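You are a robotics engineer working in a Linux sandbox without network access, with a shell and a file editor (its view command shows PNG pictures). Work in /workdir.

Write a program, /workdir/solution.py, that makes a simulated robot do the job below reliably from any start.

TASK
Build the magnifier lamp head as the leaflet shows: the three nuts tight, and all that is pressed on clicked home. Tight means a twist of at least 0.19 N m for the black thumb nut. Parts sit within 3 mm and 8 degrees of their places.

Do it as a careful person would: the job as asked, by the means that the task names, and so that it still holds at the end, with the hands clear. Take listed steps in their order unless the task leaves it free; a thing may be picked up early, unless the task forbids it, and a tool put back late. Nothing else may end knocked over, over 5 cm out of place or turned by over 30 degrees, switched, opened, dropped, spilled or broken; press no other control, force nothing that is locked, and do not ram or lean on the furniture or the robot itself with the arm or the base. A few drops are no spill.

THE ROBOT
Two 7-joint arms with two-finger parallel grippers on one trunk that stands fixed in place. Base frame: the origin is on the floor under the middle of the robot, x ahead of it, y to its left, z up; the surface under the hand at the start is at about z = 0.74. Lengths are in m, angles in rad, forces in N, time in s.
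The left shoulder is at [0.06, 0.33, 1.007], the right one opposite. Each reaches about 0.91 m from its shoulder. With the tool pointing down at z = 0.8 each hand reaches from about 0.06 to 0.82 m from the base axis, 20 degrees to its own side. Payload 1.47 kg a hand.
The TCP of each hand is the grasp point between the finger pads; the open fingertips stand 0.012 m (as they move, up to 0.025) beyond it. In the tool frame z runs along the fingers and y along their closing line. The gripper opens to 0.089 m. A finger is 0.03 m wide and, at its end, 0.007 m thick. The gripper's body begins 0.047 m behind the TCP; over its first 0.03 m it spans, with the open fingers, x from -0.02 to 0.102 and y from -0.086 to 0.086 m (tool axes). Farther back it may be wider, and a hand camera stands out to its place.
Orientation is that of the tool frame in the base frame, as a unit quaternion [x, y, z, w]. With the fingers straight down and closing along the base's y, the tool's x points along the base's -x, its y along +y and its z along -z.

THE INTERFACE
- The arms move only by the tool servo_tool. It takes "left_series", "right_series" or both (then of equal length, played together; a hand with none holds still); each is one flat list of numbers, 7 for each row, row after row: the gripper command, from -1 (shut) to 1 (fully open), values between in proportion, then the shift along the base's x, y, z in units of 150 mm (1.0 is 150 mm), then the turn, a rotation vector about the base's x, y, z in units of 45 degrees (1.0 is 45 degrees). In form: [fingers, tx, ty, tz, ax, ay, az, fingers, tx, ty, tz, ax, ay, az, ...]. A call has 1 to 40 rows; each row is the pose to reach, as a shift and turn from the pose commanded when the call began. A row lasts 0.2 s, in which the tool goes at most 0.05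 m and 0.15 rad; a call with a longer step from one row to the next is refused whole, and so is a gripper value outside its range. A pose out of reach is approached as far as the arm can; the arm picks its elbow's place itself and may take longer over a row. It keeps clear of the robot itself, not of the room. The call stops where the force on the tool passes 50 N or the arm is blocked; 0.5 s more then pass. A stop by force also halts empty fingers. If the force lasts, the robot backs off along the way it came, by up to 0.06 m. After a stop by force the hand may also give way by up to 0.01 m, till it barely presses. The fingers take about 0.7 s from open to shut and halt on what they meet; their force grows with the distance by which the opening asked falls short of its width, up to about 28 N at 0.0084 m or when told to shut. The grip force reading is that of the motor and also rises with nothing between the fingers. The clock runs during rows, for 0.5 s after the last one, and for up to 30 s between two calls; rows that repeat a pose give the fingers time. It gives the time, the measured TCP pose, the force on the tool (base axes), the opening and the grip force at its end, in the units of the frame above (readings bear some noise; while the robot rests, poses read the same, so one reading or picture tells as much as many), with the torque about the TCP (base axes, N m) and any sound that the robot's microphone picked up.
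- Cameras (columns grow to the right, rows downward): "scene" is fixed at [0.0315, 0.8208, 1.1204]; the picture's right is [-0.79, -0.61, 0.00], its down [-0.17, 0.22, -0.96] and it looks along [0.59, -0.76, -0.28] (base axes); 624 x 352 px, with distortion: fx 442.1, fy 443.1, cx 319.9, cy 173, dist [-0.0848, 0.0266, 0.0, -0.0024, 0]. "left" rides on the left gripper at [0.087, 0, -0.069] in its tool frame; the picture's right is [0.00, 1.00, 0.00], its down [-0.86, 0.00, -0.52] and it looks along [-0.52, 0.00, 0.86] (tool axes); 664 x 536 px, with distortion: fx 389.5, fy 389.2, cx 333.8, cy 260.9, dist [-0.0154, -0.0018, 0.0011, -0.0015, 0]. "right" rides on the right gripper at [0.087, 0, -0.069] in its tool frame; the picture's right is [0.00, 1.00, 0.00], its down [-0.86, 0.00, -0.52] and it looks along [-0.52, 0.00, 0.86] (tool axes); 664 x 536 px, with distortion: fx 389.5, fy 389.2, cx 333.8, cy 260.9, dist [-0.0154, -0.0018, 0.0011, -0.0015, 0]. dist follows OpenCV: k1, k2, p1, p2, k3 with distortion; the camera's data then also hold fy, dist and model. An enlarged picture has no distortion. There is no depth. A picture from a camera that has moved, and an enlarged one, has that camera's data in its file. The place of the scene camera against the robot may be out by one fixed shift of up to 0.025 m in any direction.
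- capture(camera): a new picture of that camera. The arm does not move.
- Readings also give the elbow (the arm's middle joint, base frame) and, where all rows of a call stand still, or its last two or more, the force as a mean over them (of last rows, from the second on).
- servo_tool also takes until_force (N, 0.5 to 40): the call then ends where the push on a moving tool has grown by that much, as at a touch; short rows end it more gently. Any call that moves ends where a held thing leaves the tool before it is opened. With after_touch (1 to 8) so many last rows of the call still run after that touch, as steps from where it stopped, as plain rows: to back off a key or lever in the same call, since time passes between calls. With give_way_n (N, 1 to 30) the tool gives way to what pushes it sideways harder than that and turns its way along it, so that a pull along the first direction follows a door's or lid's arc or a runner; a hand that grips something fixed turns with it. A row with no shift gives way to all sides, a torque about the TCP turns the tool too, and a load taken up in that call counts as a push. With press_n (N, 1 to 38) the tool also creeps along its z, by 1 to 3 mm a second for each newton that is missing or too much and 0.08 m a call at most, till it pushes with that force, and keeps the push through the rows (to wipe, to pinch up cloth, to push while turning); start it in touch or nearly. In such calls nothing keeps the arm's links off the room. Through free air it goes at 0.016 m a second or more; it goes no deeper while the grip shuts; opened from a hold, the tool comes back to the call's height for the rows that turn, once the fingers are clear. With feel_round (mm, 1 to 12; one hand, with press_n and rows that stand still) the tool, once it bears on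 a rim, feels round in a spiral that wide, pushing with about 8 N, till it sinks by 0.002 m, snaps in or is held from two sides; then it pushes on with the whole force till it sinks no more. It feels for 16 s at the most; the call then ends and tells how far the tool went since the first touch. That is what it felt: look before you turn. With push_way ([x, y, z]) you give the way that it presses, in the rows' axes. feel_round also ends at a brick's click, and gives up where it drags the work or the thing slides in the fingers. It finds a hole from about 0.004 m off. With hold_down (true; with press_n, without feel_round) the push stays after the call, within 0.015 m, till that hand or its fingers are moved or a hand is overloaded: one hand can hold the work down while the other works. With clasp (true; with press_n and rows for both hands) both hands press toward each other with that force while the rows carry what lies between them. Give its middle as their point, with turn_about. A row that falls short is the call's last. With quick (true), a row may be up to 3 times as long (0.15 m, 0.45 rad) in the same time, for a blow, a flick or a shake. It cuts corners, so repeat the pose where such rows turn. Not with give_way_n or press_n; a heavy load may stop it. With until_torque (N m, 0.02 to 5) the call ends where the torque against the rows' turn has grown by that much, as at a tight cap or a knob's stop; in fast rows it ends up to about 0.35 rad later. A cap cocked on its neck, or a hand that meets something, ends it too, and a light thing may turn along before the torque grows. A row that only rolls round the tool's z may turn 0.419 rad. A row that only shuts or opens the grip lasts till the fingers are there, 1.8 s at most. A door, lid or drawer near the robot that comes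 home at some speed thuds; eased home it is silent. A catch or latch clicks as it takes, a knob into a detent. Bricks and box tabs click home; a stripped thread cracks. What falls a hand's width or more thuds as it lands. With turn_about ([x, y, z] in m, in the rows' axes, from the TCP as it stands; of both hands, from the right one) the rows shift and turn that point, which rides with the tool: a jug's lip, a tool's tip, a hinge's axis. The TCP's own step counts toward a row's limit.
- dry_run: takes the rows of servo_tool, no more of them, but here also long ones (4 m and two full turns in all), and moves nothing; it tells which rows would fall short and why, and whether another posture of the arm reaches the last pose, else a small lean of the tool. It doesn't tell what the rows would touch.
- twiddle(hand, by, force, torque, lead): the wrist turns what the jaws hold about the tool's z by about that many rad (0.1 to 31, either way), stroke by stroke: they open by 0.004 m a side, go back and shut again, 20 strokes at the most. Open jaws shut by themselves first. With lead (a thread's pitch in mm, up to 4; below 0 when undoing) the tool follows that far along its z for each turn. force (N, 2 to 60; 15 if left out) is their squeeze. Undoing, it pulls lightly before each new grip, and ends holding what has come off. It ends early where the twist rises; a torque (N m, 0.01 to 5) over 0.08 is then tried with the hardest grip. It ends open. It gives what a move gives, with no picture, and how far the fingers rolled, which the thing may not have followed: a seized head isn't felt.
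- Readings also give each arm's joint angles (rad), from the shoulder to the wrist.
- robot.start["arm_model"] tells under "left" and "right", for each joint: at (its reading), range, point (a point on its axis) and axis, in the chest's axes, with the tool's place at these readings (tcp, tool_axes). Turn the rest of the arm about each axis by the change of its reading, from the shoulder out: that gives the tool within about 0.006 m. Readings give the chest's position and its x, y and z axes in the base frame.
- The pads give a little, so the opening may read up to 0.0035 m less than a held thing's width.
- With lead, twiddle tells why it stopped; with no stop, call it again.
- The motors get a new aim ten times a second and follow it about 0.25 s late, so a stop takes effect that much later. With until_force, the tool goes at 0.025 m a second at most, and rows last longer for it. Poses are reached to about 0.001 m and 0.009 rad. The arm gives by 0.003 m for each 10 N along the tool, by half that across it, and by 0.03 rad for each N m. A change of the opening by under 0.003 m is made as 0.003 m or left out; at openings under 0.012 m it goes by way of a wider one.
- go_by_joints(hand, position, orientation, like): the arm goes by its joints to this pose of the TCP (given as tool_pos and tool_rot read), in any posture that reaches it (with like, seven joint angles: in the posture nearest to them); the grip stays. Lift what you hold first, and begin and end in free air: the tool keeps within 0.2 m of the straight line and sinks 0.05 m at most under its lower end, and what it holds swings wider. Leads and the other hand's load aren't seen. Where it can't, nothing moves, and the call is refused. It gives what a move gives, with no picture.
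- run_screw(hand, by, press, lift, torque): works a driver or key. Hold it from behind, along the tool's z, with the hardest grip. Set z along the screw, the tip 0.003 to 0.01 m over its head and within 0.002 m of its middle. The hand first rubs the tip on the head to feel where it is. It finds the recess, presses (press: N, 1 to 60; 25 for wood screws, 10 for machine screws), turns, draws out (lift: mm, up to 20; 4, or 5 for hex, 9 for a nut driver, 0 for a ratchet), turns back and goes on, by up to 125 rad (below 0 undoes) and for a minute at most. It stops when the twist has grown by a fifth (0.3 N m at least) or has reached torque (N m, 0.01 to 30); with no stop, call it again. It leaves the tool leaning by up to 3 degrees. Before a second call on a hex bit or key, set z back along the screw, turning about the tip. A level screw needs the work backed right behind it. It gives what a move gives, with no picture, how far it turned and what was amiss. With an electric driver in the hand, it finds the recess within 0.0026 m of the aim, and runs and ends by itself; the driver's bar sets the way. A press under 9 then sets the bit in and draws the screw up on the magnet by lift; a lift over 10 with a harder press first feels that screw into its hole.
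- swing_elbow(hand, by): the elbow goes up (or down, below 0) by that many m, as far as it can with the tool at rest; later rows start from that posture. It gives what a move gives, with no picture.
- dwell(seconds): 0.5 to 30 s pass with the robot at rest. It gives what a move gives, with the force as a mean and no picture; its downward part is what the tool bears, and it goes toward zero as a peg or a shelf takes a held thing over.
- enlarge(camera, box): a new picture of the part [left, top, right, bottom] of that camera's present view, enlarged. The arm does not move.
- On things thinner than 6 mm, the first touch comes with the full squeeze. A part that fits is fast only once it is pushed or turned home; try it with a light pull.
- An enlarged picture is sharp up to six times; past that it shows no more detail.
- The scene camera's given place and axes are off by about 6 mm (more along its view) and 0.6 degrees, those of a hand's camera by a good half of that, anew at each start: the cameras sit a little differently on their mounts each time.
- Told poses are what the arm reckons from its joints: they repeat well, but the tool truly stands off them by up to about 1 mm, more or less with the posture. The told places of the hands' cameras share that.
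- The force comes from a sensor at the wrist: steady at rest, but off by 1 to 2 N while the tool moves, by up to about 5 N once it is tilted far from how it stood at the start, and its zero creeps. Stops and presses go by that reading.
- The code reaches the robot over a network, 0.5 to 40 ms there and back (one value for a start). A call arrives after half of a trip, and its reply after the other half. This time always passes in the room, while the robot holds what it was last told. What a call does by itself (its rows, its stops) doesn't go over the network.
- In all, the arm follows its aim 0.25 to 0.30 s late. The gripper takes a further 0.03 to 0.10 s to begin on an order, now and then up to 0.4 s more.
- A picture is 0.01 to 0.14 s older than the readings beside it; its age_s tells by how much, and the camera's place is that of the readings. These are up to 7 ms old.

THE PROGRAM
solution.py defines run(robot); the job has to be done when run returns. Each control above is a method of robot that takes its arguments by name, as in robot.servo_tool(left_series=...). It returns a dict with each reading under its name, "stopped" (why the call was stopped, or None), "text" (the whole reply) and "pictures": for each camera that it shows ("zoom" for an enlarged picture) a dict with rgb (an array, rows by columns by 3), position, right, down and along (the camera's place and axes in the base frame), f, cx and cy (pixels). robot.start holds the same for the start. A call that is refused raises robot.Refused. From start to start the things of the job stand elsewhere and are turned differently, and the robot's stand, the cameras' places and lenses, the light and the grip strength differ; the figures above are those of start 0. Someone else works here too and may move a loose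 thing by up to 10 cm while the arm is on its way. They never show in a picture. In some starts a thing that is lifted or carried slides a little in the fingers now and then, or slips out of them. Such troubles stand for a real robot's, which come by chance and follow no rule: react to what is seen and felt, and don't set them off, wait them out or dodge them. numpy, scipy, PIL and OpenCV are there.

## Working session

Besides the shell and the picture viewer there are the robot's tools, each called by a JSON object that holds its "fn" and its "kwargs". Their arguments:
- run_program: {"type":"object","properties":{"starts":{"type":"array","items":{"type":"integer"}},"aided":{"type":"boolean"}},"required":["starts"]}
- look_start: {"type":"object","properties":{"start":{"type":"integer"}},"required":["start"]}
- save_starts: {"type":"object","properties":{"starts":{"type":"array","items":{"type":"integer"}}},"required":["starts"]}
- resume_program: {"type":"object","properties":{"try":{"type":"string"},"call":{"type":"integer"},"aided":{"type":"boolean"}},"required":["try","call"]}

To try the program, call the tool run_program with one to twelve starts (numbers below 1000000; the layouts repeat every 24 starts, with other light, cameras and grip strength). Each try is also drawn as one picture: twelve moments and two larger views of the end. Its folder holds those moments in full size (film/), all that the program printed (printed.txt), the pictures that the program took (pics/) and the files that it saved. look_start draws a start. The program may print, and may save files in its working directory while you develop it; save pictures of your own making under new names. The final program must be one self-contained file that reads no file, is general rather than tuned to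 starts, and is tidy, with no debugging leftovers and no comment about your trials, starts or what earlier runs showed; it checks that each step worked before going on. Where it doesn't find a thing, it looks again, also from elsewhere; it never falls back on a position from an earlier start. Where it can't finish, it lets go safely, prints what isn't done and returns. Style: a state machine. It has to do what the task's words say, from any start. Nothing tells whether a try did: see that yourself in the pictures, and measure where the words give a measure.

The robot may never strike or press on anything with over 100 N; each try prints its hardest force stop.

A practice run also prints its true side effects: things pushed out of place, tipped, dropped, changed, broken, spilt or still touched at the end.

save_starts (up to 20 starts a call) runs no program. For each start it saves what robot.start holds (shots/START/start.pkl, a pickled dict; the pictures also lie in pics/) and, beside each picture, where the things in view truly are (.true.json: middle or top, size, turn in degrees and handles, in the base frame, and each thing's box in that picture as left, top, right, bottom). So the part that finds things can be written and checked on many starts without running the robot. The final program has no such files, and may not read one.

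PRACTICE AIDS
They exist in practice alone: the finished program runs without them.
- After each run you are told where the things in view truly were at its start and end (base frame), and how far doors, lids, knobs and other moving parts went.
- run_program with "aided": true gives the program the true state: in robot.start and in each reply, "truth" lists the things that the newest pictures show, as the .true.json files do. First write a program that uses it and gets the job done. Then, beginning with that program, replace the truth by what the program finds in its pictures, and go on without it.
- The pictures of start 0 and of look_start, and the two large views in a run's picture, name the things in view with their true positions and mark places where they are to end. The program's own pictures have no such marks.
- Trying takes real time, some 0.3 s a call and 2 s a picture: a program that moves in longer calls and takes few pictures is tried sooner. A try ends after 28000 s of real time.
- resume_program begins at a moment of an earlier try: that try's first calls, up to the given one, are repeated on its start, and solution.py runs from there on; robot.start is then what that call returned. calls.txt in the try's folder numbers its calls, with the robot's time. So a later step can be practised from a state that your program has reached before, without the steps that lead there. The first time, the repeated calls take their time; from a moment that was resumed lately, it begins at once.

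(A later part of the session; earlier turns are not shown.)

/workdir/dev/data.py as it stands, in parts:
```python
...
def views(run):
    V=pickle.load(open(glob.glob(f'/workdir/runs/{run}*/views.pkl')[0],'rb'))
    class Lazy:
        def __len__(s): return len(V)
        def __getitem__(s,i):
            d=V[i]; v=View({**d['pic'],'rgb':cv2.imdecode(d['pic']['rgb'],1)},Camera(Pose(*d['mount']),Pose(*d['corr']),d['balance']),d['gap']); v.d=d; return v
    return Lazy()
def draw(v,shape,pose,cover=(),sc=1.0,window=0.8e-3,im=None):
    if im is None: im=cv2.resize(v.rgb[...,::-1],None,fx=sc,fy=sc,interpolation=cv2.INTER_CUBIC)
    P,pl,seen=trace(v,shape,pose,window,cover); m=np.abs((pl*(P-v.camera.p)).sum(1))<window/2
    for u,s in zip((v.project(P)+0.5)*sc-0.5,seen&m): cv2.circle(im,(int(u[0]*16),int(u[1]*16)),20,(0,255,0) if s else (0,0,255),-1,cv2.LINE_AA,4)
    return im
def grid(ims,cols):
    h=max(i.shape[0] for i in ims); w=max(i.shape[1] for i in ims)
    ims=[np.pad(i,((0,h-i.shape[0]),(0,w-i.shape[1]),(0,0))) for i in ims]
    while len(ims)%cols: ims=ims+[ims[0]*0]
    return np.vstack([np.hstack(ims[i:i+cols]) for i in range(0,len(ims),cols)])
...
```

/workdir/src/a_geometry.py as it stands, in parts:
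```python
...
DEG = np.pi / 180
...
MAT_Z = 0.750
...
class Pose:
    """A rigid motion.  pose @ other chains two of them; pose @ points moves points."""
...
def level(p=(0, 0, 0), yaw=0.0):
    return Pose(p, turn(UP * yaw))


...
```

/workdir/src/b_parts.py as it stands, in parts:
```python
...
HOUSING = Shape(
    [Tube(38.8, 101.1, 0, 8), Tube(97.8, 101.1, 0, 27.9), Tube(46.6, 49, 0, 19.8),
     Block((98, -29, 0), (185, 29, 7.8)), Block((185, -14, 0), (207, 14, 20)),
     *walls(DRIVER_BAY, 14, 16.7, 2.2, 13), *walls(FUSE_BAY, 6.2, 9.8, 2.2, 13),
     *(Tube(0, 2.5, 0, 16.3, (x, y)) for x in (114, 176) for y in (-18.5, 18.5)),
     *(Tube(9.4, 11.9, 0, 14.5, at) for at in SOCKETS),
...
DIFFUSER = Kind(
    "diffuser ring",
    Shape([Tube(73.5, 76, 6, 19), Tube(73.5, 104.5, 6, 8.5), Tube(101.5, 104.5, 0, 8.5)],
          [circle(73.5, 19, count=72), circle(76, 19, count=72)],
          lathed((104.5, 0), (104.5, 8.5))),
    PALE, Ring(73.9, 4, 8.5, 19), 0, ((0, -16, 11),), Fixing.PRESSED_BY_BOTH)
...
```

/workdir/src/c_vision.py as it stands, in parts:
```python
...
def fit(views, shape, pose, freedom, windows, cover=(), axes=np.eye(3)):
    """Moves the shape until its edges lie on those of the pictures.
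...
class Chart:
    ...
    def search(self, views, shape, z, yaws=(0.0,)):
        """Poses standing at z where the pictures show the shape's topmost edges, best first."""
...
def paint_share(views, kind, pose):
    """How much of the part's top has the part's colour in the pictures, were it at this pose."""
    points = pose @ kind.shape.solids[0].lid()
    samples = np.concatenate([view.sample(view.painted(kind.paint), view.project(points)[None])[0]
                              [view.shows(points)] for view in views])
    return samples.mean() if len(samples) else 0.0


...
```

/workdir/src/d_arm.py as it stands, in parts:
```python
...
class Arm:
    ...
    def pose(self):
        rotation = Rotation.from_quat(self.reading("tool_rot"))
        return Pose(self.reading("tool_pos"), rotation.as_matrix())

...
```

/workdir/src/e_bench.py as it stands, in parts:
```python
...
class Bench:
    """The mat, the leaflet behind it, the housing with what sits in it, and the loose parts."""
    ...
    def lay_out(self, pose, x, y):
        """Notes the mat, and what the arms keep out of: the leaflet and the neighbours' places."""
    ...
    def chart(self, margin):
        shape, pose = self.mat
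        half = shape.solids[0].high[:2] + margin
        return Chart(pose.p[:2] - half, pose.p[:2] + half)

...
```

```bash
cd /workdir; cat src/f_plans.py; cat dev/hooks.py dev/ed.py dev/data.py dev/show.py
```

```text
# ---------------------------------------------------------------------------------------------
# The choice of grasps
# ---------------------------------------------------------------------------------------------

SPINS = np.arange(24) * 15 * DEG
PITCH_RANGE = -12 * DEG, 72 * DEG
TOPPLE_LIMIT = 24 * DEG
TOOL_BODY = Shape([Block((-20, -50, -77), (20, 50, -47)), Block((-32, -50, -120), (35, 50, -77)),
                   Block((60, -25, -95), (105, 25, -47)), Block((-57, -25, -120), (-31, 25, -78)),
                   *(Tube(0, 48, z - 30, z) for z in range(-120, -300, -30))])


@functools.lru_cache(maxsize=None)
def tool_points(*gaps):
    """Points all over the tool, with its fingers at each of these openings."""
    return np.concatenate([TOOL_BODY.skin(16 * MM),
                           *(block.skin(max(4 * MM, (block.high - block.low).min() / 2))
                             for gap in gaps for block in fingers(gap).solids)])


def tool_at(corner, pitch, gap):
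    """The tool's pose with the low corner of its fingertips at this point."""
    R = attitude(0.0, pitch)
    return Pose(corner - R @ (-16 * MM, 0, tip_length(gap)), R)


@dataclass
class Plan:
    """How an arm takes a thing, and where it brings it: to the seat, or else to a rest."""
    arm: Arm
    thing: Thing
    grasp: Pose
    width: float
    opening: float
    merit: float
    spin: float = None
    release_pitch: float = 0.0
    rest: Pose = None

    @property
    def pick(self):
        """The tool's pose at the thing; it leans a little where the arm is too short otherwise."""
        tool = self.thing.pose @ self.grasp
        lean = np.clip((7 * MM - self.arm.slack(tool)) / WRIST_BEHIND, 0, 5 * DEG)
        if self.thing.kind.small or not lean:
            return tool
        tip = tool @ (UP * tip_length(self.width))
        R = turn(np.cross(heading(azimuth(self.arm.wrist(tool))), UP) * lean)
        return Pose(tip + R @ (tool.p - tip), R @ tool.R)


class Planner:
    def __init__(self, bench, arms):
        self.bench, self.arms = bench, arms

    def rate(self, arm, tool, gaps, but=None, least=1 * MM):
        """From 0 to 2 for a pose in reach and clear of things, else minus infinity."""
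        comfort = arm.comfort(tool)
        if comfort < 0:
            return -np.inf
        twists = arm.twist_at(tool) + DEG * np.array([-30, 0, 30])
        if tool.R[2, 2] > -0.75 and self.bench.wrist_clearance(
                np.array([arm.wrist_joint(tool, twist) for twist in twists])) < 0:
            return -np.inf
        clearance = self.bench.clearance(tool @ tool_points(*gaps), but)
        return comfort + min(clearance / (5 * MM), 1) if clearance >= least else -np.inf

    def at_seat(self, seat, spin, grasp, height):
        return self.bench.housing @ seat.pose(height) @ level(yaw=spin) @ grasp

    def seatings(self, arm, seat, thing):
        """For each of the kind's grips: its grasp, its width, and its rating at each spin."""
        kind = seat.kind
        for pitch, *corner in kind.grips:
            width, point = kind.body.reach(corner)
            grasp = tool_at(point, pitch * DEG, width)
            spins = SPINS[::12] if kind.symmetry == 2 else SPINS
            ratings = {spin: self.rate(arm, self.at_seat(seat, spin, grasp, seat.clear_at),
                                       (width, width + kind.letting_go), thing) - pitch / 50
                       for spin in spins}
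            yield grasp, width, {spin: r for spin, r in ratings.items() if r > -np.inf}

    def to_seat(self, thing, seat):
        """The best plan that takes a standing thing straight to its seat, if there is one."""
        kind, plans = thing.kind, []
        if thing.pose.tilt > 6 * DEG:
            return None
        for arm in self.arms:
            for grasp, width, seatings in self.seatings(arm, seat, thing):
                spins = SPINS[::12] if kind.symmetry == 2 else SPINS
                for spin in spins if seatings else ():
                    plan = Plan(arm, thing, level(yaw=spin) @ grasp, width, width + 11 * MM, 0.0)
                    pick = plan.pick
                    rating = self.rate(arm, pick, (width, plan.opening), thing, 1.5 * MM)
                    options = [
                        (there - 0.25 * abs(arm.twist_at(pick) - arm.twist_at(
                            self.at_seat(seat, other, grasp, seat.entered))), other - spin)
                        for other, there in seatings.items() if rating > -np.inf
                        if not kind.symmetry or abs(wrap((other - spin) * kind.symmetry)) < 0.01]
                    if options:
                        there, plan.spin = max(options)
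                        plan.merit = rating + there + arm.slack(pick)
                        plans.append(plan)
        plans.sort(key=lambda plan: -plan.merit)
        return next((plan for plan in plans[:8] if plan.arm.can_reach(
            [plan.pick, self.at_seat(seat, plan.spin, plan.grasp, seat.entered)])), None)

    def loose_grasps(self, thing):
        """Grasps from which the thing can be set down again, rated higher if it then stands."""
        shape, up = thing.kind.shape, thing.pose.R[2]
        aside, deep = (grid.ravel() * MM for grid in
                       np.meshgrid(np.arange(-15, 16, 2.5), np.arange(-4, 14, 1.0)))
        shifts = np.column_stack([aside, 0 * aside, deep])
        holds = [hold for hold in thing.kind.body.holds(up) if abs(hold.axis @ up) < 0.4]
        for hold, sign, pitch in itertools.product(holds, (1, -1), (-10, -5, 0, 5, 12, 22, 35)):
            y = sign * hold.axis
            down = np.cross(y, np.cross(y, up))
            z = turn(y * pitch * DEG) @ down / np.linalg.norm(down)
            tip = UP * tip_length(hold.width)
            R = np.transpose([np.cross(y, z), y, z])
            base = Pose(hold.contacts.mean(axis=0) - R @ tip, R)
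            inside = base.inverse() @ hold.contacts - tip - shifts[:, None]
            touching = (abs(inside[..., 0]) < 15 * MM) & (inside[..., 2] < -2 * MM)
            cover = touching.mean(axis=1)
            depth = -(inside[..., 2] * touching).sum(axis=1) / np.maximum(touching.sum(axis=1), 1)
            ends = np.array([tip + (x * MM, side * (hold.width / 2 + out * MM), 0) for side in (1, -1)
                             for x in range(-16, 17, 4) for out in (0, 12)])
            height = self.bench.above_ground(thing.pose @ base @ (ends + shifts[:, None])).min(axis=1)
            merits = (np.minimum(cover / 0.6, 1) + np.minimum(depth / (12 * MM), 0.5)
                      + np.minimum(height / (8 * MM), 0.3) - abs(aside) / 0.05 - abs(pitch) / 100)
            for quarters in (0, 1, -1) if abs(y[2]) < 0.5 else (None,):
                wanted = pitch * DEG if quarters is None else wrap(pitch_of(R) - quarters * 90 * DEG)
                release = np.clip(wanted, *PITCH_RANGE)
                upward = attitude(0.0, release)[2]
                foot = (base.inverse() @ shape.points @ upward).min() - shifts @ upward
                usable = ((cover > 0.15) & (height > 1.8 * MM)
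                          & ((tool_points(hold.width) @ upward).min() - foot > 2 * MM))
                if abs(wanted - release) < TOPPLE_LIMIT and usable.any():
                    rated = np.where(usable, merits, -np.inf) - abs(wanted - release) * 2
                    for side in (aside < -5 * MM, abs(aside) <= 5 * MM, aside > 5 * MM):
                        best = np.where(side, rated, -np.inf).argmax()
                        if side[best] and usable[best]:
                            yield (quarters == 0, rated[best], base @ Pose(shifts[best]),
                                   hold.width, release)

    def to_rest(self, thing, seat):
        """The best plan that sets the thing down where and how it is easier to take."""
        finishers = [arm for arm in self.arms
                     if any(ratings for *_, ratings in self.seatings(arm, seat, thing))]
        grasps = sorted(self.loose_grasps(thing), key=lambda grasp: grasp[:2], reverse=True)
        for _, alike in itertools.groupby(grasps, key=lambda grasp: grasp[0]):
            plans = []
            for (_, merit, grasp, width, release), arm in itertools.product(alike, self.arms):
                plan = Plan(arm, thing, grasp, width, width + 10 * MM, merit, release_pitch=release)
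                plan.merit += self.rate(arm, plan.pick, (width, plan.opening), thing, 1.5 * MM) / 2
                if plan.merit > -np.inf:
                    plans.append(plan)
                if len(plans) == 60:
                    break
            tried = collections.Counter()
            for plan in sorted(plans, key=lambda plan: -plan.merit):
                tried[plan.arm] += 1
                if tried[plan.arm] <= 4 and plan.arm.can_reach([plan.pick]):
                    plan.rest = self.rest_for(plan, finishers, [plan.pick])
                    if plan.rest:
                        return plan
        return None

    def rest_for(self, plan, finishers, before=()):
        """A pose of the tool that sets the thing on a free spot within the finishers' reach."""
        arm, thing, shape = plan.arm, plan.thing, plan.thing.kind.shape
        spots, spare = self.bench.free_spots(thing)
        stretch = np.min([np.linalg.norm((spots - other.shoulder)[:, :2], axis=1)
                          for other in finishers or [arm]], axis=0)
        cost = (np.linalg.norm(spots - thing.middle, axis=1) - 5 * spare
                + 5 * np.maximum(stretch - 0.62, 0) + 5 * np.maximum(0.3 - stretch, 0))
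        twist, asked, choices = arm.twist_at(plan.pick), 0, []
        for index in np.argsort(cost)[:150]:
            if any(apart(spots[index], other) < 0.03 for other in choices):
                continue
            choices.append(spots[index])
            options = []
            for yaw in SPINS:
                tool = Pose(R=attitude(yaw, plan.release_pitch))
                held = tool @ plan.grasp.inverse()
                tool.p = (spots[index] - (held @ shape.middle) * (1, 1, 0)
                          - UP * (held @ shape.points)[:, 2].min())
                outward = heading(azimuth(spots[index] - arm.shoulder))
                rating = self.rate(arm, tool, (plan.width, plan.opening), thing, 4 * MM)
                options.append((rating - 0.15 * abs(arm.twist_at(tool) - twist)
                                + 0.7 * held.R[:, 2] @ outward, yaw, tool))
            rating, _, tool = max(options)
            if rating > 0.5:
                if arm.can_reach([*before, tool]):
                    return tool
                asked += 1
                if asked == 4:
                    break
        return None

    def for_press(self, seat, arms):
        """An arm, and its pose with the fingertips on the seated part's top."""
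        kind, options = seat.kind, []
        top = UP * kind.shape.solids[0].lid()[0, 2]
        for arm, pitch, spin in itertools.product(arms, (0, 12, 24, 36), SPINS):
            corner = top - (0 if pitch else 16 * MM, 0, 0)
            tool = self.at_seat(seat, spin, tool_at(corner, pitch * DEG, kind.straddle), seat.home)
            rating = self.rate(arm, tool, (kind.straddle,), least=2 * MM)
            options.append((rating - pitch / 30 - 0.1 * abs(arm.twist_at(tool) - arm.twist)
                            + 0.5 * (arm is arms[0]), len(options), arm, tool))
        for rating, _, arm, tool in sorted(options, reverse=True)[:8]:
            if rating > -np.inf and arm.can_reach([tool]):
                return arm, tool
        raise Trouble(f"no hand can press the {kind.name} home")

    def for_drawing_near(self):
        """The least shift of the housing that lets a hand stand upright over each stud."""
        housing = self.bench.housing
        studs = [housing @ seat.pose(70).p for seat in LEAFLET if seat.kind is NUT]
        others = [thing.obstacle() for thing in self.bench.things]
        options = []
        for length, angle in itertools.product(np.arange(0, 42, 2) * MM, SPINS):
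            shift = length * heading(angle)
            slack = min(max(arm.slack(Pose(stud + shift, attitude(0.0))) for arm in self.arms)
                        for stud in studs)
            if slack > (12 * MM if length else 8 * MM):
                if not length:
                    return None
                skin = housing.shifted(shift) @ HOUSING.skin(0.015)
                room = min((shape.distance(pose.inverse() @ skin).min() for shape, pose in others),
                           default=1)
                options.append((length - 3 * min(room, 4 * MM), angle, shift))
        if not options:
            raise Trouble("the housing is out of reach")
        return min(options)[2]


# ===== development hooks =====
import pickle, time as _time, traceback
np.set_printoptions(precision=1, suppress=True, linewidth=200)
_LOG = open('log.txt', 'w'); _VIEWS = []; _J = {}
def L(*a):
    j = _J.get('job'); t = j.arms[0].readings['time_s'] if j else 0
    print(f'{t:7.1f}', *a, file=_LOG, flush=True)
def ps(p): return f"{p.p*1e3} tilt {p.tilt/DEG:.1f} az {azimuth(p.R[:,2])/DEG:.0f} yaw {p.yaw/DEG:.1f}"
def truth_of(name, near):
    if not _J['aided']: return ''
    ts = [t for t in _J['truth'] if name.split()[-1] in t['name'] and name.split()[0] in t['name']]
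    t = min(ts, key=lambda t: np.linalg.norm(np.subtract(t['centre'], near)), default=None)
    return f"TRUE {np.array(t['centre'])*1e3} T{t['tilt']} y{t['yaw']}" if t else 'TRUE none'
class Rb:
    def __init__(s, r): s.r = r; s.n = 0
    def __getattr__(s, n):
        f = getattr(s.r, n)
        if n in ('Refused', 'start'): return f
        def g(**k):
            s.n += 1
            try: r = f(**k)
            except s.r.Refused as e: L('   REFUSED', n, str(e)[:200]); raise
            if r.get('truth') and n == 'enlarge': _J['truth'] = r['truth']
            if n == 'swing_elbow': L('   swing', k['hand'], r[k['hand'] + '_elbow'], round(r[k['hand'] + '_joint angles'][6] / DEG), r['stopped'])
            if n == 'dry_run':
                if 'fall short' in r['text']: L('   dry', r['text'][:150].replace('\n', '|'))
                return r
            ex = ' | '.join(l for l in r['text'].split('\n') if not l.startswith(('left_', 'right_', 'chest', 'time_s', 'left joints', 'right joints', 'stops so far')))
            opts = {a: b for a, b in k.items() if not a.endswith('series')}
            if n == 'servo_tool' and (ex or 'press_n' in opts or VERBOSE):
                for h in ('left', 'right'):
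                    if h + '_series' in k: L(f'   #{s.n}', h[0], opts, np.array(r[h + '_tool_pos']) * 1e3, 'F', r[h + '_contact_force'], 'Tz', r[h + '_torque'][2], 'gap', r[h + '_finger_gap'], ex[:110].replace('the force on the tool changed by as much as was asked; the commanded pos','TOUCH')[:90])
            return r
        return g
def _wrap(cls, name, after):
    f = getattr(cls, name)
    def g(self, *a, **k):
        t = _time.process_time(); r = f(self, *a, **k); after(self, r, _time.process_time() - t, *a, **k); return r
    setattr(cls, name, g)
_View = View.__init__
def _vinit(self, picture, camera, gap):
    _View(self, picture, camera, gap); self.n = len(_VIEWS)
    _VIEWS.append(dict(pic={**picture, 'rgb': cv2.imencode('.jpg', picture['rgb'], [1, 97])[1]}, mount=(camera.mount.p, camera.mount.R), corr=(camera.correction.p, camera.correction.R), balance=camera.balance, gap=gap, state=_J.get('state')))
View.__init__ = _vinit
_fit = fit
def fit(views, shape, pose, *a, **k):
    r = _fit(views, shape, pose, *a, **k)
    import sys
    who = sys._getframe(1).f_code.co_name
    if who in ('locate', 'see_hold', 'pick', 'recognise'):
        d = (r.pose @ shape.middle - pose @ shape.middle) * 1e3; w = turn_vector(r.pose.R @ pose.R.T) / DEG
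        if who == 'see_hold': d, w = d @ views[0].tool.R, w @ views[0].tool.R
        L('  fit', who, [v.n for v in views], f'{r.matched}/{r.visible}', 'moved', d, w, 'at', r.pose @ shape.middle * 1e3 if shape is not HOUSING else r.pose.p * 1e3)
        _VIEWS[views[0].n].setdefault('fits', []).append((who, [v.n for v in views], next((k.name for k in KINDS if k.shape is shape), 'housing'), r.pose.p, r.pose.R))
    return r
_wrap(Bench, 'recognise', lambda s, r, t, views, th: L('  recognise', th.kind.name, [v.n for v in views], r and (r @ th.kind.shape.middle * 1e3, round(r.tilt / DEG, 1), round(r.yaw / DEG, 1)), 'was', th.middle * 1e3, truth_of(th.kind.name, th.middle), f'{t:.1f}s'))
_wrap(Bench, 'take_stock', lambda s, r, t, views, *a: L('  stock', [v.n for v in views], ' '.join(f"{th.kind.name[:6]}({th.middle[0]*1e3:.0f},{th.middle[1]*1e3:.0f})" for th in s.things), 'housing', ps(s.housing), 'mat', s.mat[1].p * 1e3, s.mat[0].solids[0].high * 1e3, round(s.mat[1].yaw / DEG, 2), f'{t:.1f}s'))
def _plan(s, p, t, *a):
    L('  plan', p and f"{p.arm.side} merit {p.merit:.2f} w {p.width*1e3:.0f} pick {p.pick.p*1e3} pitch {pitch_of(p.pick.R)/DEG:.0f} twist {p.arm.twist_at(p.pick)/DEG:.0f} spin {p.spin and round(p.spin/DEG)} rest {p.rest and (p.rest.p*1e3, round(p.release_pitch/DEG), round(p.arm.twist_at(p.rest)/DEG))}", f'{t:.1f}s')
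_wrap(Planner, 'to_seat', _plan); _wrap(Planner, 'to_rest', _plan)
_wrap(Job, 'stroke', lambda s, r, t, *a: L('  stroke', round(r[0] / DEG, 1), r[1], s.arm.pose.p * 1e3, s.arm.force, s.arm.reading('torque')[2]))
_wrap(Arm, 'touch_down', lambda s, r, t, d, f: L('  touch', f, s.pose.p * 1e3, s.force, 'height %.1f' % _J['job'].height() if _J['job'].carrying and _J['state'] == 'INSERT' else ''))
def run(robot):
    rb = Rb(robot); job = Job(rb); _J.update(job=job, aided='truth' in robot.start, truth=[])
    job.open_seats = [LEAFLET[i] for i in STEPS] if STEPS else job.open_seats
    for st in State:
        if st is State.DONE: continue
        def mk(st, f):
            def g():
                _J['state'] = st.name; a = job.arm
                L(st.name, job.open_seats[0].kind.name if job.open_seats else '', f'#{rb.n}', a.side[0], f'tw {a.twist/DEG:.0f}/{a.twist_at(a.pose)/DEG:.0f} elbow {a.reading("elbow")[2]:.2f}')
                if a.readings['time_s'] > LIMIT and st not in (State.FINISH, State.GIVE_UP): return State.FINISH
                try: return f()
                except Trouble as e: L('TROUBLE', e); raise
            return g
        setattr(job, st.name.lower(), mk(st, getattr(job, st.name.lower())))
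    try: job.run(); job.report()
    except Exception: L(traceback.format_exc()); print(traceback.format_exc()[-600:])
    finally:
        pickle.dump(_VIEWS, open('views.pkl', 'wb')); print('time', job.arms[0].readings['time_s'], 'calls', rb.n, 'views', len(_VIEWS))
import glob
def rep(a,b,n=1):
    hits=[f for f in glob.glob('/workdir/src/*.py') if a in open(f).read()]
    assert len(hits)==1,(len(hits),a[:80])
    s=open(hits[0]).read(); assert s.count(a)==n,(s.count(a),a[:80])
    open(hits[0],'w').write(s.replace(a,b))
def between(a,b,new):
    hits=[f for f in glob.glob('/workdir/src/*.py') if a in open(f).read()]
    assert len(hits)==1,(len(hits),a[:80])
    s=open(hits[0]).read(); assert s.count(a)==1,a
    i=s.index(a); j=s.index(b,i+1) if b else len(s)
    open(hits[0],'w').write(s[:i]+new+s[j:])
import pickle,glob,sys,time,numpy as np,cv2,os
np.set_printoptions(precision=1,suppress=True,linewidth=190)
for f in sorted(glob.glob('/workdir/src/[a-z]_*.py')): exec(compile(open(f).read(),f,'exec'))
def views(run):
    V=pickle.load(open(glob.glob(f'/workdir/runs/{run}*/views.pkl')[0],'rb'))
    class Lazy:
        def __len__(s): return len(V)
        def __getitem__(s,i):
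            d=V[i]; v=View({**d['pic'],'rgb':cv2.imdecode(d['pic']['rgb'],1)},Camera(Pose(*d['mount']),Pose(*d['corr']),d['balance']),d['gap']); v.d=d; return v
    return Lazy()
def draw(v,shape,pose,cover=(),sc=1.0,window=0.8e-3,im=None):
    if im is None: im=cv2.resize(v.rgb[...,::-1],None,fx=sc,fy=sc,interpolation=cv2.INTER_CUBIC)
    P,pl,seen=trace(v,shape,pose,window,cover); m=np.abs((pl*(P-v.camera.p)).sum(1))<window/2
    for u,s in zip((v.project(P)+0.5)*sc-0.5,seen&m): cv2.circle(im,(int(u[0]*16),int(u[1]*16)),20,(0,255,0) if s else (0,0,255),-1,cv2.LINE_AA,4)
    return im
def grid(ims,cols):
    h=max(i.shape[0] for i in ims); w=max(i.shape[1] for i in ims)
    ims=[np.pad(i,((0,h-i.shape[0]),(0,w-i.shape[1]),(0,0))) for i in ims]
    while len(ims)%cols: ims=ims+[ims[0]*0]
    return np.vstack([np.hstack(ims[i:i+cols]) for i in range(0,len(ims),cols)])
SH={k.name:k.shape for k in KINDS}; SH['housing']=HOUSING
# show.py run scale cols n1 n2 ... : views with their fits drawn (suffix r = raw)
exec(open('/workdir/dev/data.py').read())
V=views(sys.argv[1]); sc=float(sys.argv[2]); ims=[]
for a in sys.argv[4:]:
    n=int(a.rstrip('r')); v=V[n]; im=cv2.resize(v.rgb[...,::-1],None,fx=sc,fy=sc,interpolation=cv2.INTER_AREA)
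    if not a.endswith('r'):
        last={}
        for m in range(max(0,n-3),n+1):
            for who,ns,name,p,R in V[m].d.get('fits',[]):
                if n in ns: last[name]=Pose(p,R)
        for name,p in last.items(): draw(v,SH[name],p,sc=sc,im=im)
    im=np.ascontiguousarray(im[::-1,::-1]); cv2.putText(im,f"{n} {v.d['state']}",(3,14),0,0.5,(0,255,255),1); ims.append(im)
cv2.imwrite('/tmp/a.png',grid(ims,int(sys.argv[3])))
```

```bash
cd /workdir; cat src/g_job.py
```

```text
# ---------------------------------------------------------------------------------------------
# The state machine
# ---------------------------------------------------------------------------------------------

RUN_DOWN_TORQUE = 0.10
TIGHT_TORQUE = 0.27
THREAD_PITCH = 1 * MM
COLLAR_TOP = 44.4
MOST_SETBACKS = 10
MOST_PICKS = 10


class State(enum.Enum):
    """Each state is worked by the method of Job with its name, which gives the next state."""
    EXPLORE = enum.auto()
    CALIBRATE = enum.auto()
    SURVEY = enum.auto()
    DRAW_NEAR = enum.auto()
    CHOOSE = enum.auto()
    INSPECT = enum.auto()
    DECIDE = enum.auto()
    PICK = enum.auto()
    SET_DOWN = enum.auto()
    ALIGN = enum.auto()
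    INSERT = enum.auto()
    RUN_DOWN = enum.auto()
    TIGHTEN = enum.auto()
    PRESS = enum.auto()
    PRESS_WITH_BOTH = enum.auto()
    TICK_OFF = enum.auto()
    RECOVER = enum.auto()
    GIVE_UP = enum.auto()
    FINISH = enum.auto()
    DONE = enum.auto()


class Job:
    def __init__(self, robot):
        readings = dict(robot.start)
        self.robot = robot
        self.arms = [Arm(robot, side, readings) for side in ("left", "right")]
        self.uncalibrated = list(self.arms)
        self.bench = self.planner = None
        self.open_seats = list(LEAFLET)
        self.slack_nuts = []
        self.thing = self.plan = None
        self.inspector = None
        self.second_opinion = False
        self.carrying = False
        self.setbacks = self.picks = 0

    def run(self):
        state = State.EXPLORE
        while state is not State.DONE:
            try:
                state = getattr(self, state.name.lower())()
            except (Trouble, self.robot.Refused) as trouble:
                state = self.setback(state, trouble)

    def setback(self, state, trouble):
        print(f"{state.name}: {trouble}")
        self.setbacks += 1
        if state is State.FINISH and self.setbacks > MOST_SETBACKS:
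            return State.DONE
        if state is State.GIVE_UP:
            return State.FINISH
        return State.GIVE_UP if self.setbacks > MOST_SETBACKS else State.RECOVER

    @property
    def seat(self):
        return self.open_seats[0]

    def use(self, arm):
        """Gives the bench to this arm; the other one gets out of its way."""
        for other in self.arms:
            if other is not arm:
                other.park()
        self.arm = arm
        return arm

    def nearest_arm(self, point):
        return min(self.arms, key=lambda arm: apart(point, arm.shoulder) - 0.03 * (arm is self.arm))

    # Getting to know the bench

    def explore(self):
        """Finds the housing anywhere in front of the robot."""
        for (x, y), arm in itertools.product(((0.36, 0.1), (0.25, 0.1), (0.5, 0.25)), self.arms):
            self.use(arm).travel(Pose((x, y * arm.sign, 1.05), attitude(np.pi + 0.15 * arm.sign)))
            chart = Chart((x - 0.15, -0.45), (x + 0.55, 0.45))
            for guess in chart.search([arm.look()], HOUSING, MAT_Z)[:2]:
                arm.travel(arm.vantage(guess.p, -120 * DEG * arm.sign, 0.17))
                result = find_housing([arm.look()], guess, loose=True)
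                if result:
                    self.bench = Bench(level((*result.pose.p[:2], MAT_Z), result.pose.yaw))
                    self.planner = Planner(self.bench, self.arms)
                    return State.CALIBRATE
        raise Trouble("the housing is not in sight")

    def calibrate(self):
        """Learns how each camera sits on its hand, and its colour cast."""
        for arm in sorted(self.uncalibrated, key=lambda arm: arm is not self.arm):
            self.use(arm)
            centre = self.bench.housing.p + 0.01 * UP
            aside = np.cross(UP, heading(azimuth(centre - arm.shoulder)))
            stations = [(-130, 0.17, 0.05), (-90, 0.17, -0.05), (-45, 0.10, 0), (0, 0.17, 0),
                        (50, 0.17, 0), (90, 0.10, 0), (130, 0.17, 0)]
            views = []
            for twist, distance, offset in stations[::1 if arm.twist < 0 else -1]:
                arm.travel(arm.vantage(centre + offset * aside, twist * DEG, distance))
                views.append(arm.look())
            result = calibrate(views, self.bench.housing, [])
            if result is None:
                self.bench = None
                raise Trouble(f"the {arm.side} camera does not see the housing well")
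            arm.camera.correction, self.bench.housing = result
            mat = np.concatenate([view.rgb[view.painted(MAT_BLUE) > 0] for view in views])
            gains = MAT_RGB / np.median(mat, axis=0)
            arm.camera.balance = gains / gains.mean()
            self.uncalibrated.remove(arm)
        return State.SURVEY

    def survey(self):
        """Looks over the whole bench; after a setback from other places and farther round."""
        centre = self.bench.mat[1].p if self.bench.mat else self.bench.housing.p + (0.04, 0, 0)
        swing = 25 * DEG * (0, 1, -1)[self.setbacks % 3]
        views = []
        for arm in sorted(self.arms, key=lambda arm: arm is not self.arm):
            self.use(arm)
            way = 1 if arm.twist < 0 else -1
            for offset, twist in ((0.35, -90), (0.11, -90), (0.11, 90), (0.35, 90)):
                point = centre + (-0.02, offset * arm.sign, 0)
                arm.travel(arm.vantage(point, way * twist * DEG + swing, 0.25))
                views.append(arm.look())
        if self.bench.mat is None:
            self.bench.find_mat(views)
        else:
            self.relocate(views)
        kinds = list(dict.fromkeys(seat.kind for seat in self.open_seats))
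        self.bench.take_stock(views, kinds, 0.035 if self.setbacks < 2 else 0.12)
        return State.DRAW_NEAR

    def relocate(self, views):
        """Finds the housing anew, in case that it has been moved."""
        bench = self.bench
        for guess in [bench.housing, *bench.chart(0.1).search(views, HOUSING, MAT_Z)[:2]]:
            arm = self.use(self.nearest_arm(guess.p))
            arm.travel(arm.vantage(guess.p, 0.0, 0.15))
            near = level(guess.p, bench.housing.yaw)
            cover = [(shape, near @ bench.housing.inverse() @ at) for shape, at in bench.cover()]
            result = find_housing([arm.look()], near, cover)
            if result:
                bench.housing = level(result.pose.p, result.pose.yaw)
                return
        raise Trouble("the housing is not in sight")

    def draw_near(self):
        """Pulls the housing by its rim where a stud is too far for an upright hand."""
        bench = self.bench
        needed = self.slack_nuts or any(seat.kind is NUT for seat in self.open_seats)
        shift = self.planner.for_drawing_near() if needed else None
        if shift is None:
            return State.CHOOSE
        arm = self.use(self.nearest_arm(bench.housing.p + 10 * shift))
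        arm.opening = 0.016

        def pinch():
            corner = np.array([-16, 98.8, 20.5]) * MM
            spin = azimuth(shift) - np.pi / 2
            return level(bench.housing.p, spin) @ tool_at(corner, 0.0, 4 * MM)

        arm.travel(arm.overhead(pinch()))
        bench.locate([arm.look()])
        arm.approach(pinch().shifted(0.012 * UP))
        arm.settle(pinch().shifted(0.012 * UP), 0.6 * MM)
        arm.approach(pinch())
        arm.grip(0.0)
        arm.shift(shift * (1 + 1.5 * MM / np.linalg.norm(shift)), 3 * MM, until_force=20)
        arm.grip(0.016)
        arm.rise()
        before, bench.housing = bench.housing, bench.housing.shifted(shift)
        bench.locate([arm.look()])
        if apart(before.p, bench.housing.p) < 0.5 * np.linalg.norm(shift):
            raise Trouble("the housing did not come along")
        return State.DRAW_NEAR

    # Fetching a part

    def choose(self):
        """Takes up the next step of the leaflet."""
        if self.slack_nuts and self.seat.kind is not NUT:
            return State.TIGHTEN
        if not self.open_seats:
            return State.FINISH
        things = [thing for thing in self.bench.things if thing.kind is self.seat.kind]
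        if not things:
            raise Trouble(f"no {self.seat.kind.name} is in sight")
        target = self.bench.housing @ self.seat.pose().p
        self.thing = min(things, key=lambda thing: apart(thing.middle, target) > 0.008)
        self.inspector = self.nearest_arm(self.thing.middle)
        return State.INSPECT

    def examine(self, arm, thing):
        """Learns how the thing lies; if it is not there, it is struck off the list."""
        shape = thing.kind.shape
        distance = 0.085 if shape.radius < 0.1 else 0.13
        point = thing.middle.copy()
        views = arm.look_round(point, shape.radius + 0.03, distance)
        if apart(point, self.bench.housing.p) < 0.07:
            self.bench.locate(views, [(shape, thing.pose)])
        pose = self.bench.recognise(views, thing)
        if pose is None:
            self.bench.things.remove(thing)
            return False
        thing.pose, thing.known = pose, True
        if pose.tilt < 3 * DEG:
            thing.pose = level(thing.middle - shape.middle, pose.yaw)
        return True

    def inspect(self):
        arm, thing = self.use(self.inspector), self.thing
        for other in list(self.bench.things):
            if other is not thing and not other.known and apart(other.middle, thing.middle) < 0.042:
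                self.examine(arm, other)
        if not self.examine(arm, thing):
            raise Trouble(f"the {thing.kind.name} is not where it was")
        return State.DECIDE

    def decide(self):
        """Decides what the part needs next."""
        thing, seat = self.thing, self.seat
        if self.bench.sits_in(thing, seat):
            down = self.bench.misfit(thing.pose, seat)[1] < seat.home + 1.2
            if seat.kind.fixing is Fixing.LAID or (seat.kind is NUT and down):
                return State.TICK_OFF
            self.picks += 1
            return self.fastening() if self.picks <= MOST_PICKS else State.GIVE_UP
        self.plan = self.planner.to_seat(thing, seat) or self.planner.to_rest(thing, seat)
        if self.plan is None:
            raise Trouble(f"no hand can take the {thing.kind.name}")
        if self.plan.arm is not self.inspector and not self.second_opinion:
            self.inspector, self.second_opinion = self.plan.arm, True
            return State.INSPECT
        self.second_opinion = False
        return State.PICK

    def pick(self):
        plan, thing, bench = self.plan, self.thing, self.bench
        arm, shape = self.use(plan.arm), thing.kind.shape
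        self.picks += 1
        if self.picks > MOST_PICKS:
            return State.GIVE_UP
        arm.opening = max(plan.opening, 0.045)
        hover = plan.pick.shifted(UP * 0.03)
        arm.travel(arm.overhead(hover))
        arm.approach(hover, 0.01)
        view = arm.look(thing.middle, shape.radius + 0.02)
        result = fit([view], shape, thing.pose, (3, 3, 0.3, 0.5, 0.5, 3), (3, 2, 1, 0.8, 0.8),
                     [(HOUSING, bench.housing), *bench.cover()])
        if result.share < 0.5 or apart(result.pose.p, thing.pose.p) > 2.5 * MM:
            return State.INSPECT
        arm.opening = plan.opening
        arm.settle(plan.pick.shifted(UP * 0.018), 0.7 * MM)
        arm.approach(plan.pick, 2 * MM)
        arm.settle(plan.pick, 0.4 * MM)
        arm.snapped = False
        arm.grip(0.0)
        arm.rest()
        plan.grasp = plan.grasp @ Pose((plan.pick.inverse() @ arm.pose.p) * (1, 0, 1))
        self.carrying = True
        self.feel_hold()
        arm.rise()
        self.feel_hold()
        return State.SET_DOWN if plan.rest else State.ALIGN

    def holding(self):
        return self.carrying and -3.5 * MM < self.arm.gap - self.plan.width < 2.5 * MM

    def feel_hold(self):
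        if not self.holding():
            raise Trouble(f"the {self.thing.kind.name} is not in the fingers as it should be")

    def see_hold(self):
        """Learns from a picture how the thing sits in the fingers, for it may have slid."""
        self.feel_hold()
        arm, plan, kind = self.arm, self.plan, self.thing.kind
        expected = arm.pose @ plan.grasp.inverse()
        view = arm.look(expected @ kind.shape.middle, kind.shape.radius + 0.012)
        expected = view.tool @ plan.grasp.inverse()
        freedom = (4, 1, 4, 2, 10, 2) if kind.small else (4, 4, 4, 4, 4, 4)
        result = fit([view], kind.shape, expected, freedom, (4, 3, 2, 1.5, 1, 0.7, 0.7),
                     axes=view.tool.R)
        sight = expected @ kind.shape.middle - view.camera.p
        moved = result.pose @ kind.shape.middle - expected @ kind.shape.middle
        if kind.small and np.linalg.norm(np.cross(moved, sight)) < 1.2 * MM * np.linalg.norm(sight):
            result = best_of([result, fit([view], kind.shape, expected, (0.5, 0.4, 0.5, 1, 1.5, 1),
                                          (1.5, 1, 0.7, 0.7), axes=view.tool.R)][::-1])
        if result.share < 0.45:
            raise Trouble(f"the {kind.name} has moved in the fingers")
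        plan.grasp = result.pose.inverse() @ view.tool

    def let_go(self, opening):
        self.thing.pose = self.arm.pose @ self.plan.grasp.inverse()
        self.arm.grip(opening)
        self.carrying = False

    def set_down(self):
        """Sets the thing on a free spot of the mat."""
        arm, plan, thing = self.arm, self.plan, self.thing
        arm.travel(arm.overhead(plan.rest))
        self.feel_hold()
        if self.bench.wrist_clearance(arm.wrist_joint(plan.rest, arm.twist)[None]) < 0:
            raise Trouble("the wrist would come too near the bench")
        arm.approach(plan.rest.shifted(UP * 8 * MM))
        arm.touch_down(12 * MM, 2.5)
        self.feel_hold()
        self.let_go(plan.width + 4 * MM)
        arm.grip(plan.opening)
        arm.rise()
        thing.known = not thing.kind.small
        self.inspector = min(self.arms, key=lambda other: apart(other.shoulder, thing.middle)
                             + apart(other.shoulder, self.bench.housing @ self.seat.pose().p))
        return State.INSPECT

    # Putting a part in

    def goal(self, height):
        return self.planner.at_seat(self.seat, self.plan.spin, self.plan.grasp, height)

    def held(self, view):
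        return [(self.thing.kind.shape, view.tool @ self.plan.grasp.inverse())]

    def height(self):
        """How high the held part is in the housing, in mm."""
        return self.bench.misfit(self.arm.pose @ self.plan.grasp.inverse(), self.seat)[1]

    def align(self):
        """Brings the part over its seat, by the pictures."""
        arm, seat, kind = self.arm, self.seat, self.seat.kind
        for _ in range(3):
            arm.travel(arm.overhead(self.goal(seat.mouth)))
            self.feel_hold()
            before, view = self.bench.housing, arm.look()
            self.bench.locate([view], self.held(view))
            if apart(before.p, self.bench.housing.p) < 0.01:
                break
        arm.approach(self.goal(seat.mouth + 8), 0.01)
        self.see_hold()
        view = arm.look()
        self.bench.locate([view], self.held(view))
        grasp, gaps = self.plan.grasp, (self.plan.width,)
        askew = max(np.hypot(*grasp.p[:2]) / (1.5 * MM), np.arccos(-grasp.R[2, 2]) / (4 * DEG))
        if (kind is NUT and askew > 1) or self.planner.rate(
                arm, self.goal(seat.entered), gaps, self.thing, 0.0) == -np.inf:
            raise Trouble(f"the {kind.name} sits badly in the fingers")
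        return State.INSERT

    def insert(self):
        """Lowers the part; where it meets the seat's rim, it tries again a little to the side."""
        arm, seat, kind = self.arm, self.seat, self.seat.kind
        offsets = [0 * UP] + [radius * MM * heading((angle + 30 * radius) * DEG)
                              for radius in (1.1, 2.2) for angle in (0, 180, 60, 240, 120, 300)]
        start = seat.mouth + 2.5
        for offset in offsets:
            arm.approach(self.goal(start).shifted(offset), 2 * MM)
            arm.settle(self.goal(start).shifted(offset))
            for force in (3, 7 if kind.fixing is Fixing.PRESSED else 3, 3):
                before = self.height()
                arm.touch_down((before - seat.home + 2) * MM, force)
                self.feel_hold()
                if self.height() < seat.entered:
                    self.let_go(self.plan.width + kind.letting_go)
                    return self.fastening()
                if force == 3 and self.height() > before - 0.3:
                    break
            start = self.height() + 2
            arm.shift(2 * MM * UP)
        raise Trouble(f"the {kind.name} does not go in")

    def fastening(self):
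        self.inspector = self.arm
        return {Fixing.LAID: State.INSPECT, Fixing.SCREWED: State.RUN_DOWN,
                Fixing.PRESSED: State.PRESS,
                Fixing.PRESSED_BY_BOTH: State.PRESS_WITH_BOTH}[self.seat.kind.fixing]

    def tick_off(self):
        seat = self.open_seats.pop(0)
        spin = (self.bench.housing.inverse() @ self.thing.pose).yaw
        period = 2 * np.pi / (seat.kind.symmetry or 1)
        self.bench.seated[seat] = seat.pose() @ level(yaw=round(spin / period) * period)
        self.bench.things.remove(self.thing)
        if seat.kind is NUT:
            self.slack_nuts.append(seat)
        self.setbacks = self.picks = 0
        return State.CHOOSE

    # Screwing

    def stand_over(self, seat):
        """Brings an open hand round the nut; gives the TCP's place just over the clamp's collar."""
        bench, opening = self.bench, 0.032

        def tool(side):
            centre = bench.housing @ seat.pose(COLLAR_TOP).p + UP * tip_length(opening)
            return Pose(centre, attitude(azimuth(centre - bench.housing.p) + side * np.pi / 2))

        arms = sorted(self.arms, key=lambda arm: (arm.slack(tool(1)) < 8 * MM, arm is not self.arm))
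        arm = self.use(arms[0])
        side = max((1, -1), key=lambda side: arm.comfort(tool(side)))
        arm.rise()
        arm.opening = opening
        arm.travel(arm.overhead(tool(side)))
        arm.approach(tool(side).shifted(0.018 * UP), 0.01)
        bench.locate([arm.look()])
        arm.settle(tool(side).shifted(0.013 * UP), 0.5 * MM)
        arm.touch_down(0.016, 3)
        if abs(arm.pose.p[2] - tool(side).p[2]) > 2 * MM:
            raise Trouble("the fingers do not find the clamp ring beside the nut")
        place = np.append(tool(side).p[:2], arm.pose.p[2] + tip_length(0.024) - tip_length(opening))
        arm.shift(2 * MM * UP)
        return place + 1.1 * MM * UP

    def stroke(self, place, twist, angle, torque, pace):
        """Takes the nut at this twist and turns it; gives how far, and if the torque stopped it."""
        arm = self.arm
        arm.grip(0.032)
        arm.shift(place + 1.5 * MM * UP - arm.pose.p)
        arm.roll(twist - arm.twist)
        arm.settle(Pose(place, attitude(lean_and_yaw(arm.pose.R)[1])), 0.5 * MM)
        arm.grip(0.0)
        if abs(arm.gap - 0.024) > 2 * MM:
            raise Trouble("the fingers do not hold the nut")
        before = arm.twist
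        arm.roll(-angle, pace=pace, until_torque=torque)
        return before - arm.twist, arm.stopped is not None

    def run_down(self):
        """Turns the nut down its stud until it meets the clamp."""
        place = self.stand_over(self.seat)
        turns = 0.0
        while turns < 10:
            lift = max(3 * MM - turns * THREAD_PITCH, 0)
            turned, stopped = self.stroke(place + lift * UP, 165 * DEG, 328 * DEG, RUN_DOWN_TORQUE,
                                          0.41)
            turns += turned / (2 * np.pi)
            if stopped:
                break
        self.arm.grip(0.032)
        self.thing.pose = self.bench.housing @ self.seat.pose(max(40.8 - turns, self.seat.home))
        self.inspector = self.arm
        return State.INSPECT

    def tighten(self):
        """Turns a nut on until it bears the torque twice without giving way."""
        place = self.stand_over(self.slack_nuts[0])
        for _ in range(12):
            turned, stopped = self.stroke(place, 30 * DEG, 60 * DEG, TIGHT_TORQUE, 0.04)
            if stopped and turned < 6 * DEG:
                self.arm.grip(0.032)
                self.arm.rise()
                self.slack_nuts.pop(0)
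                return State.CHOOSE
        raise Trouble("a nut does not get tight")

    # Pressing

    def press(self):
        """Presses the part with the fingertips until it clicks home."""
        seat, kind = self.seat, self.seat.kind
        if self.arm.snapped:
            return State.TICK_OFF
        self.arm.rise()
        arm, tool = self.planner.for_press(seat, sorted(self.arms, key=lambda a: a is not self.arm))
        self.use(arm).opening = kind.straddle
        arm.snapped = False
        arm.travel(arm.overhead(tool))
        above = tool.shifted(UP * (seat.entered - seat.home + 3) * MM)
        arm.approach(above, 0.01)
        arm.settle(above, 0.8 * MM)
        for force in (12, 22, 31, 38):
            arm.servo(arm.still(4), press_n=force, push_way=[0, 0, -1])
            if arm.snapped:
                break
        arm.unload()
        arm.rise()
        if not arm.snapped:
            raise Trouble(f"the {kind.name} does not click home")
        return State.TICK_OFF

    def press_with_both(self):
        """Presses a wide ring home with one hand on each side of it."""
        seat, housing = self.seat, self.bench.housing
        top = seat.entered + 8.5 + 4
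        self.arm.rise()
        for arm in sorted(self.arms, key=lambda arm: arm is not self.arm):
            arm.opening, arm.snapped = 0.0, False
            tip = housing.p + np.array([0, 92 * arm.sign, top]) * MM
            above = Pose(tip + UP * tip_length(0.0), attitude(0.0))
            arm.travel(arm.overhead(above))
            arm.approach(above, 0.01)
            arm.settle(above, 0.8 * MM)
        left, right = self.arms
        for force in (4, 9, 14, 19, 25):
            left.servo({**left.still(4), **right.still(4)}, press_n=force, push_way=[0, 0, -1])
            if left.snapped:
                break
        for arm in self.arms:
            arm.unload()
        for arm in self.arms:
            arm.rise()
        if not left.snapped:
            raise Trouble(f"the {seat.kind.name} does not click home")
        return State.TICK_OFF

    # Setbacks and the end

    def put_away(self):
        """Empties the hand: what it still holds is set down on the mat."""
        arm, plan = self.arm, self.plan
        if self.carrying and arm.gap > 2 * MM:
            arm.rise()
            self.thing.pose = arm.pose @ plan.grasp.inverse()
            plan.release_pitch = np.clip(pitch_of(plan.grasp.R), *PITCH_RANGE)
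            rest = self.planner.rest_for(plan, [arm])
            if rest is None:
                raise Trouble(f"there is no room to set the {self.thing.kind.name} down")
            arm.travel(arm.overhead(rest))
            arm.approach(rest.shifted(UP * 0.015))
            arm.touch_down(0.02, 2.5)
        self.carrying = False
        for arm in self.arms:
            if arm.pose.p[2] < TRAVEL_Z - 4 * MM:
                arm.grip(min(arm.gap + 8 * MM, WIDE_OPEN) if arm.gap > 2 * MM else 0.0)
                arm.rise()
            arm.opening = WIDE_OPEN

    def recover(self):
        self.put_away()
        if self.bench is None:
            return State.EXPLORE
        return State.CALIBRATE

    def give_up(self):
        self.put_away()
        return State.FINISH

    def finish(self):
        for arm in self.arms:
            arm.park()
        return State.DONE

    def report(self):
        missing = [f"{seat.kind.name} not fitted" for seat in self.open_seats]
        missing += ["thumb nut not tight"] * len(self.slack_nuts)
        print("Not done: " + ", ".join(missing) if missing else "The lamp head is built.")


def run(robot):
    job = Job(robot)
    job.run()
    job.report()
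```

```bash
cd /workdir; python3 dev/show.py 016 0.7 3 33 34 35 29 31 32; ls runs runs/016_start0 dev; ls /tmp/*.png | head -30
```

```text
dev:
build.sh
cal.pkl
cal0.npy
collect.py
data.py
dims.py
ed.py
geo.py
hooks.py
layouts.py
m1.py
m2.py
m3.py
m4.py
m5.py
show.py
small.pkl
t1.py
t2.py
t3.py
t4.py
t5.py
t6.py
t7.py
t8.py
top.py
tplan.py

runs:
002_start0
003_start0
004_start0
006_start0
007_start0
008_start0
009_start0
010_start0
011_start0
012_start0
013_start2
014_start10
014_start11
014_start14
014_start16
014_start17
014_start4
014_start6
015_start0
016_start0

runs/016_start0:
calls.txt
film
film.png
log.txt
pics
printed.txt
solution.py
views.pkl
/tmp/a.png
/tmp/b.png
/tmp/c.png
/tmp/p_bulb.png
/tmp/p_clamp.png
/tmp/p_cushion.png
/tmp/p_driver.png
/tmp/p_fuse.png
/tmp/p_hood.png
/tmp/p_knob.png
/tmp/p_lens.png
/tmp/p_nut.png
```

View /tmp/a.png

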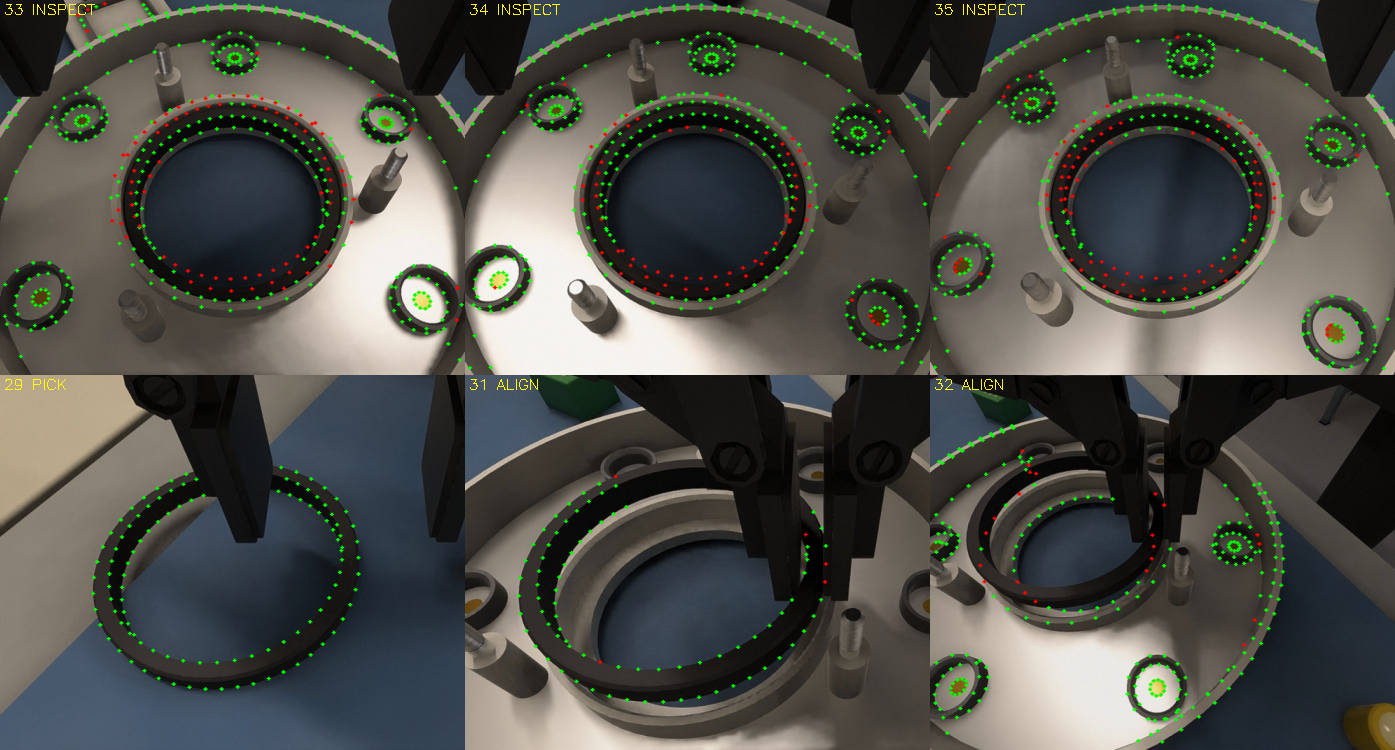

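```bash
cd /workdir; cat > /tmp/t.py <<'E'
exec(open('/workdir/dev/data.py').read())
V=views('016'); vs=[V[i] for i in range(18,26)]
b=Bench(level((0.606,0.058,0.75),0.1*DEG)); b.lay_out(Pose((0.651,0.0578,0.75)),163,398)
ch=b.chart(0.135)
ps=ch.search(vs,DIFFUSER.shape,MAT_Z); print([p.p*1e3 for p in ps])
for p in ps[:3]:
    r=fit(vs,DIFFUSER.shape,p,(6,6,4,3,3,10),(5,4,3,2,1.5,1,0.8,0.8),[(HOUSING,b.housing)]); print(r.pose.p*1e3,r.matched,r.visible,paint_share(vs,DIFFUSER,r.pose))
r=fit(vs,DIFFUSER.shape,level((0.68,0.312,0.75)),(6,6,4,3,3,10),(5,4,3,2,1.5,1,0.8,0.8),[(HOUSING,b.housing)]); print(r.pose.p*1e3,r.matched,r.visible,paint_share(vs,DIFFUSER,r.pose))
cv2.imwrite('/tmp/a.png',grid([draw(v,DIFFUSER.shape,r.pose,sc=0.6) for v in vs],4))
E
python3 /tmp/t.py; python3 -c "
import json
for t in json.load(open('/workdir/shots/0/pics/000_scene.true.json')) if 0 else []: print(t)
"; ls shots/0 shots/0/pics | head -20
```

```text
[array([680. , 312.3, 750. ]), array([575. ,  61.8, 750. ]), array([635. ,  55.8, 750. ]), array([620. ,  28.8, 750. ]), array([590. ,  30.3, 750. ]), array([621.5,  90.3, 750. ])]
[679.5 312.  750.7] 254 740 0.91757286
[575.6  61.6 749.9] 109 688 0.8459744
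[633.1  54.9 749.3] 93 614 0.8736239
[679.6 311.9 750.7] 243 738 0.9138883
shots/0:
pics
start.pkl

shots/0/pics:
000_left.json
000_left.png
000_left.true.json
000_right.json
000_right.png
000_right.true.json
000_scene.json
000_scene.png
000_scene.true.json
```

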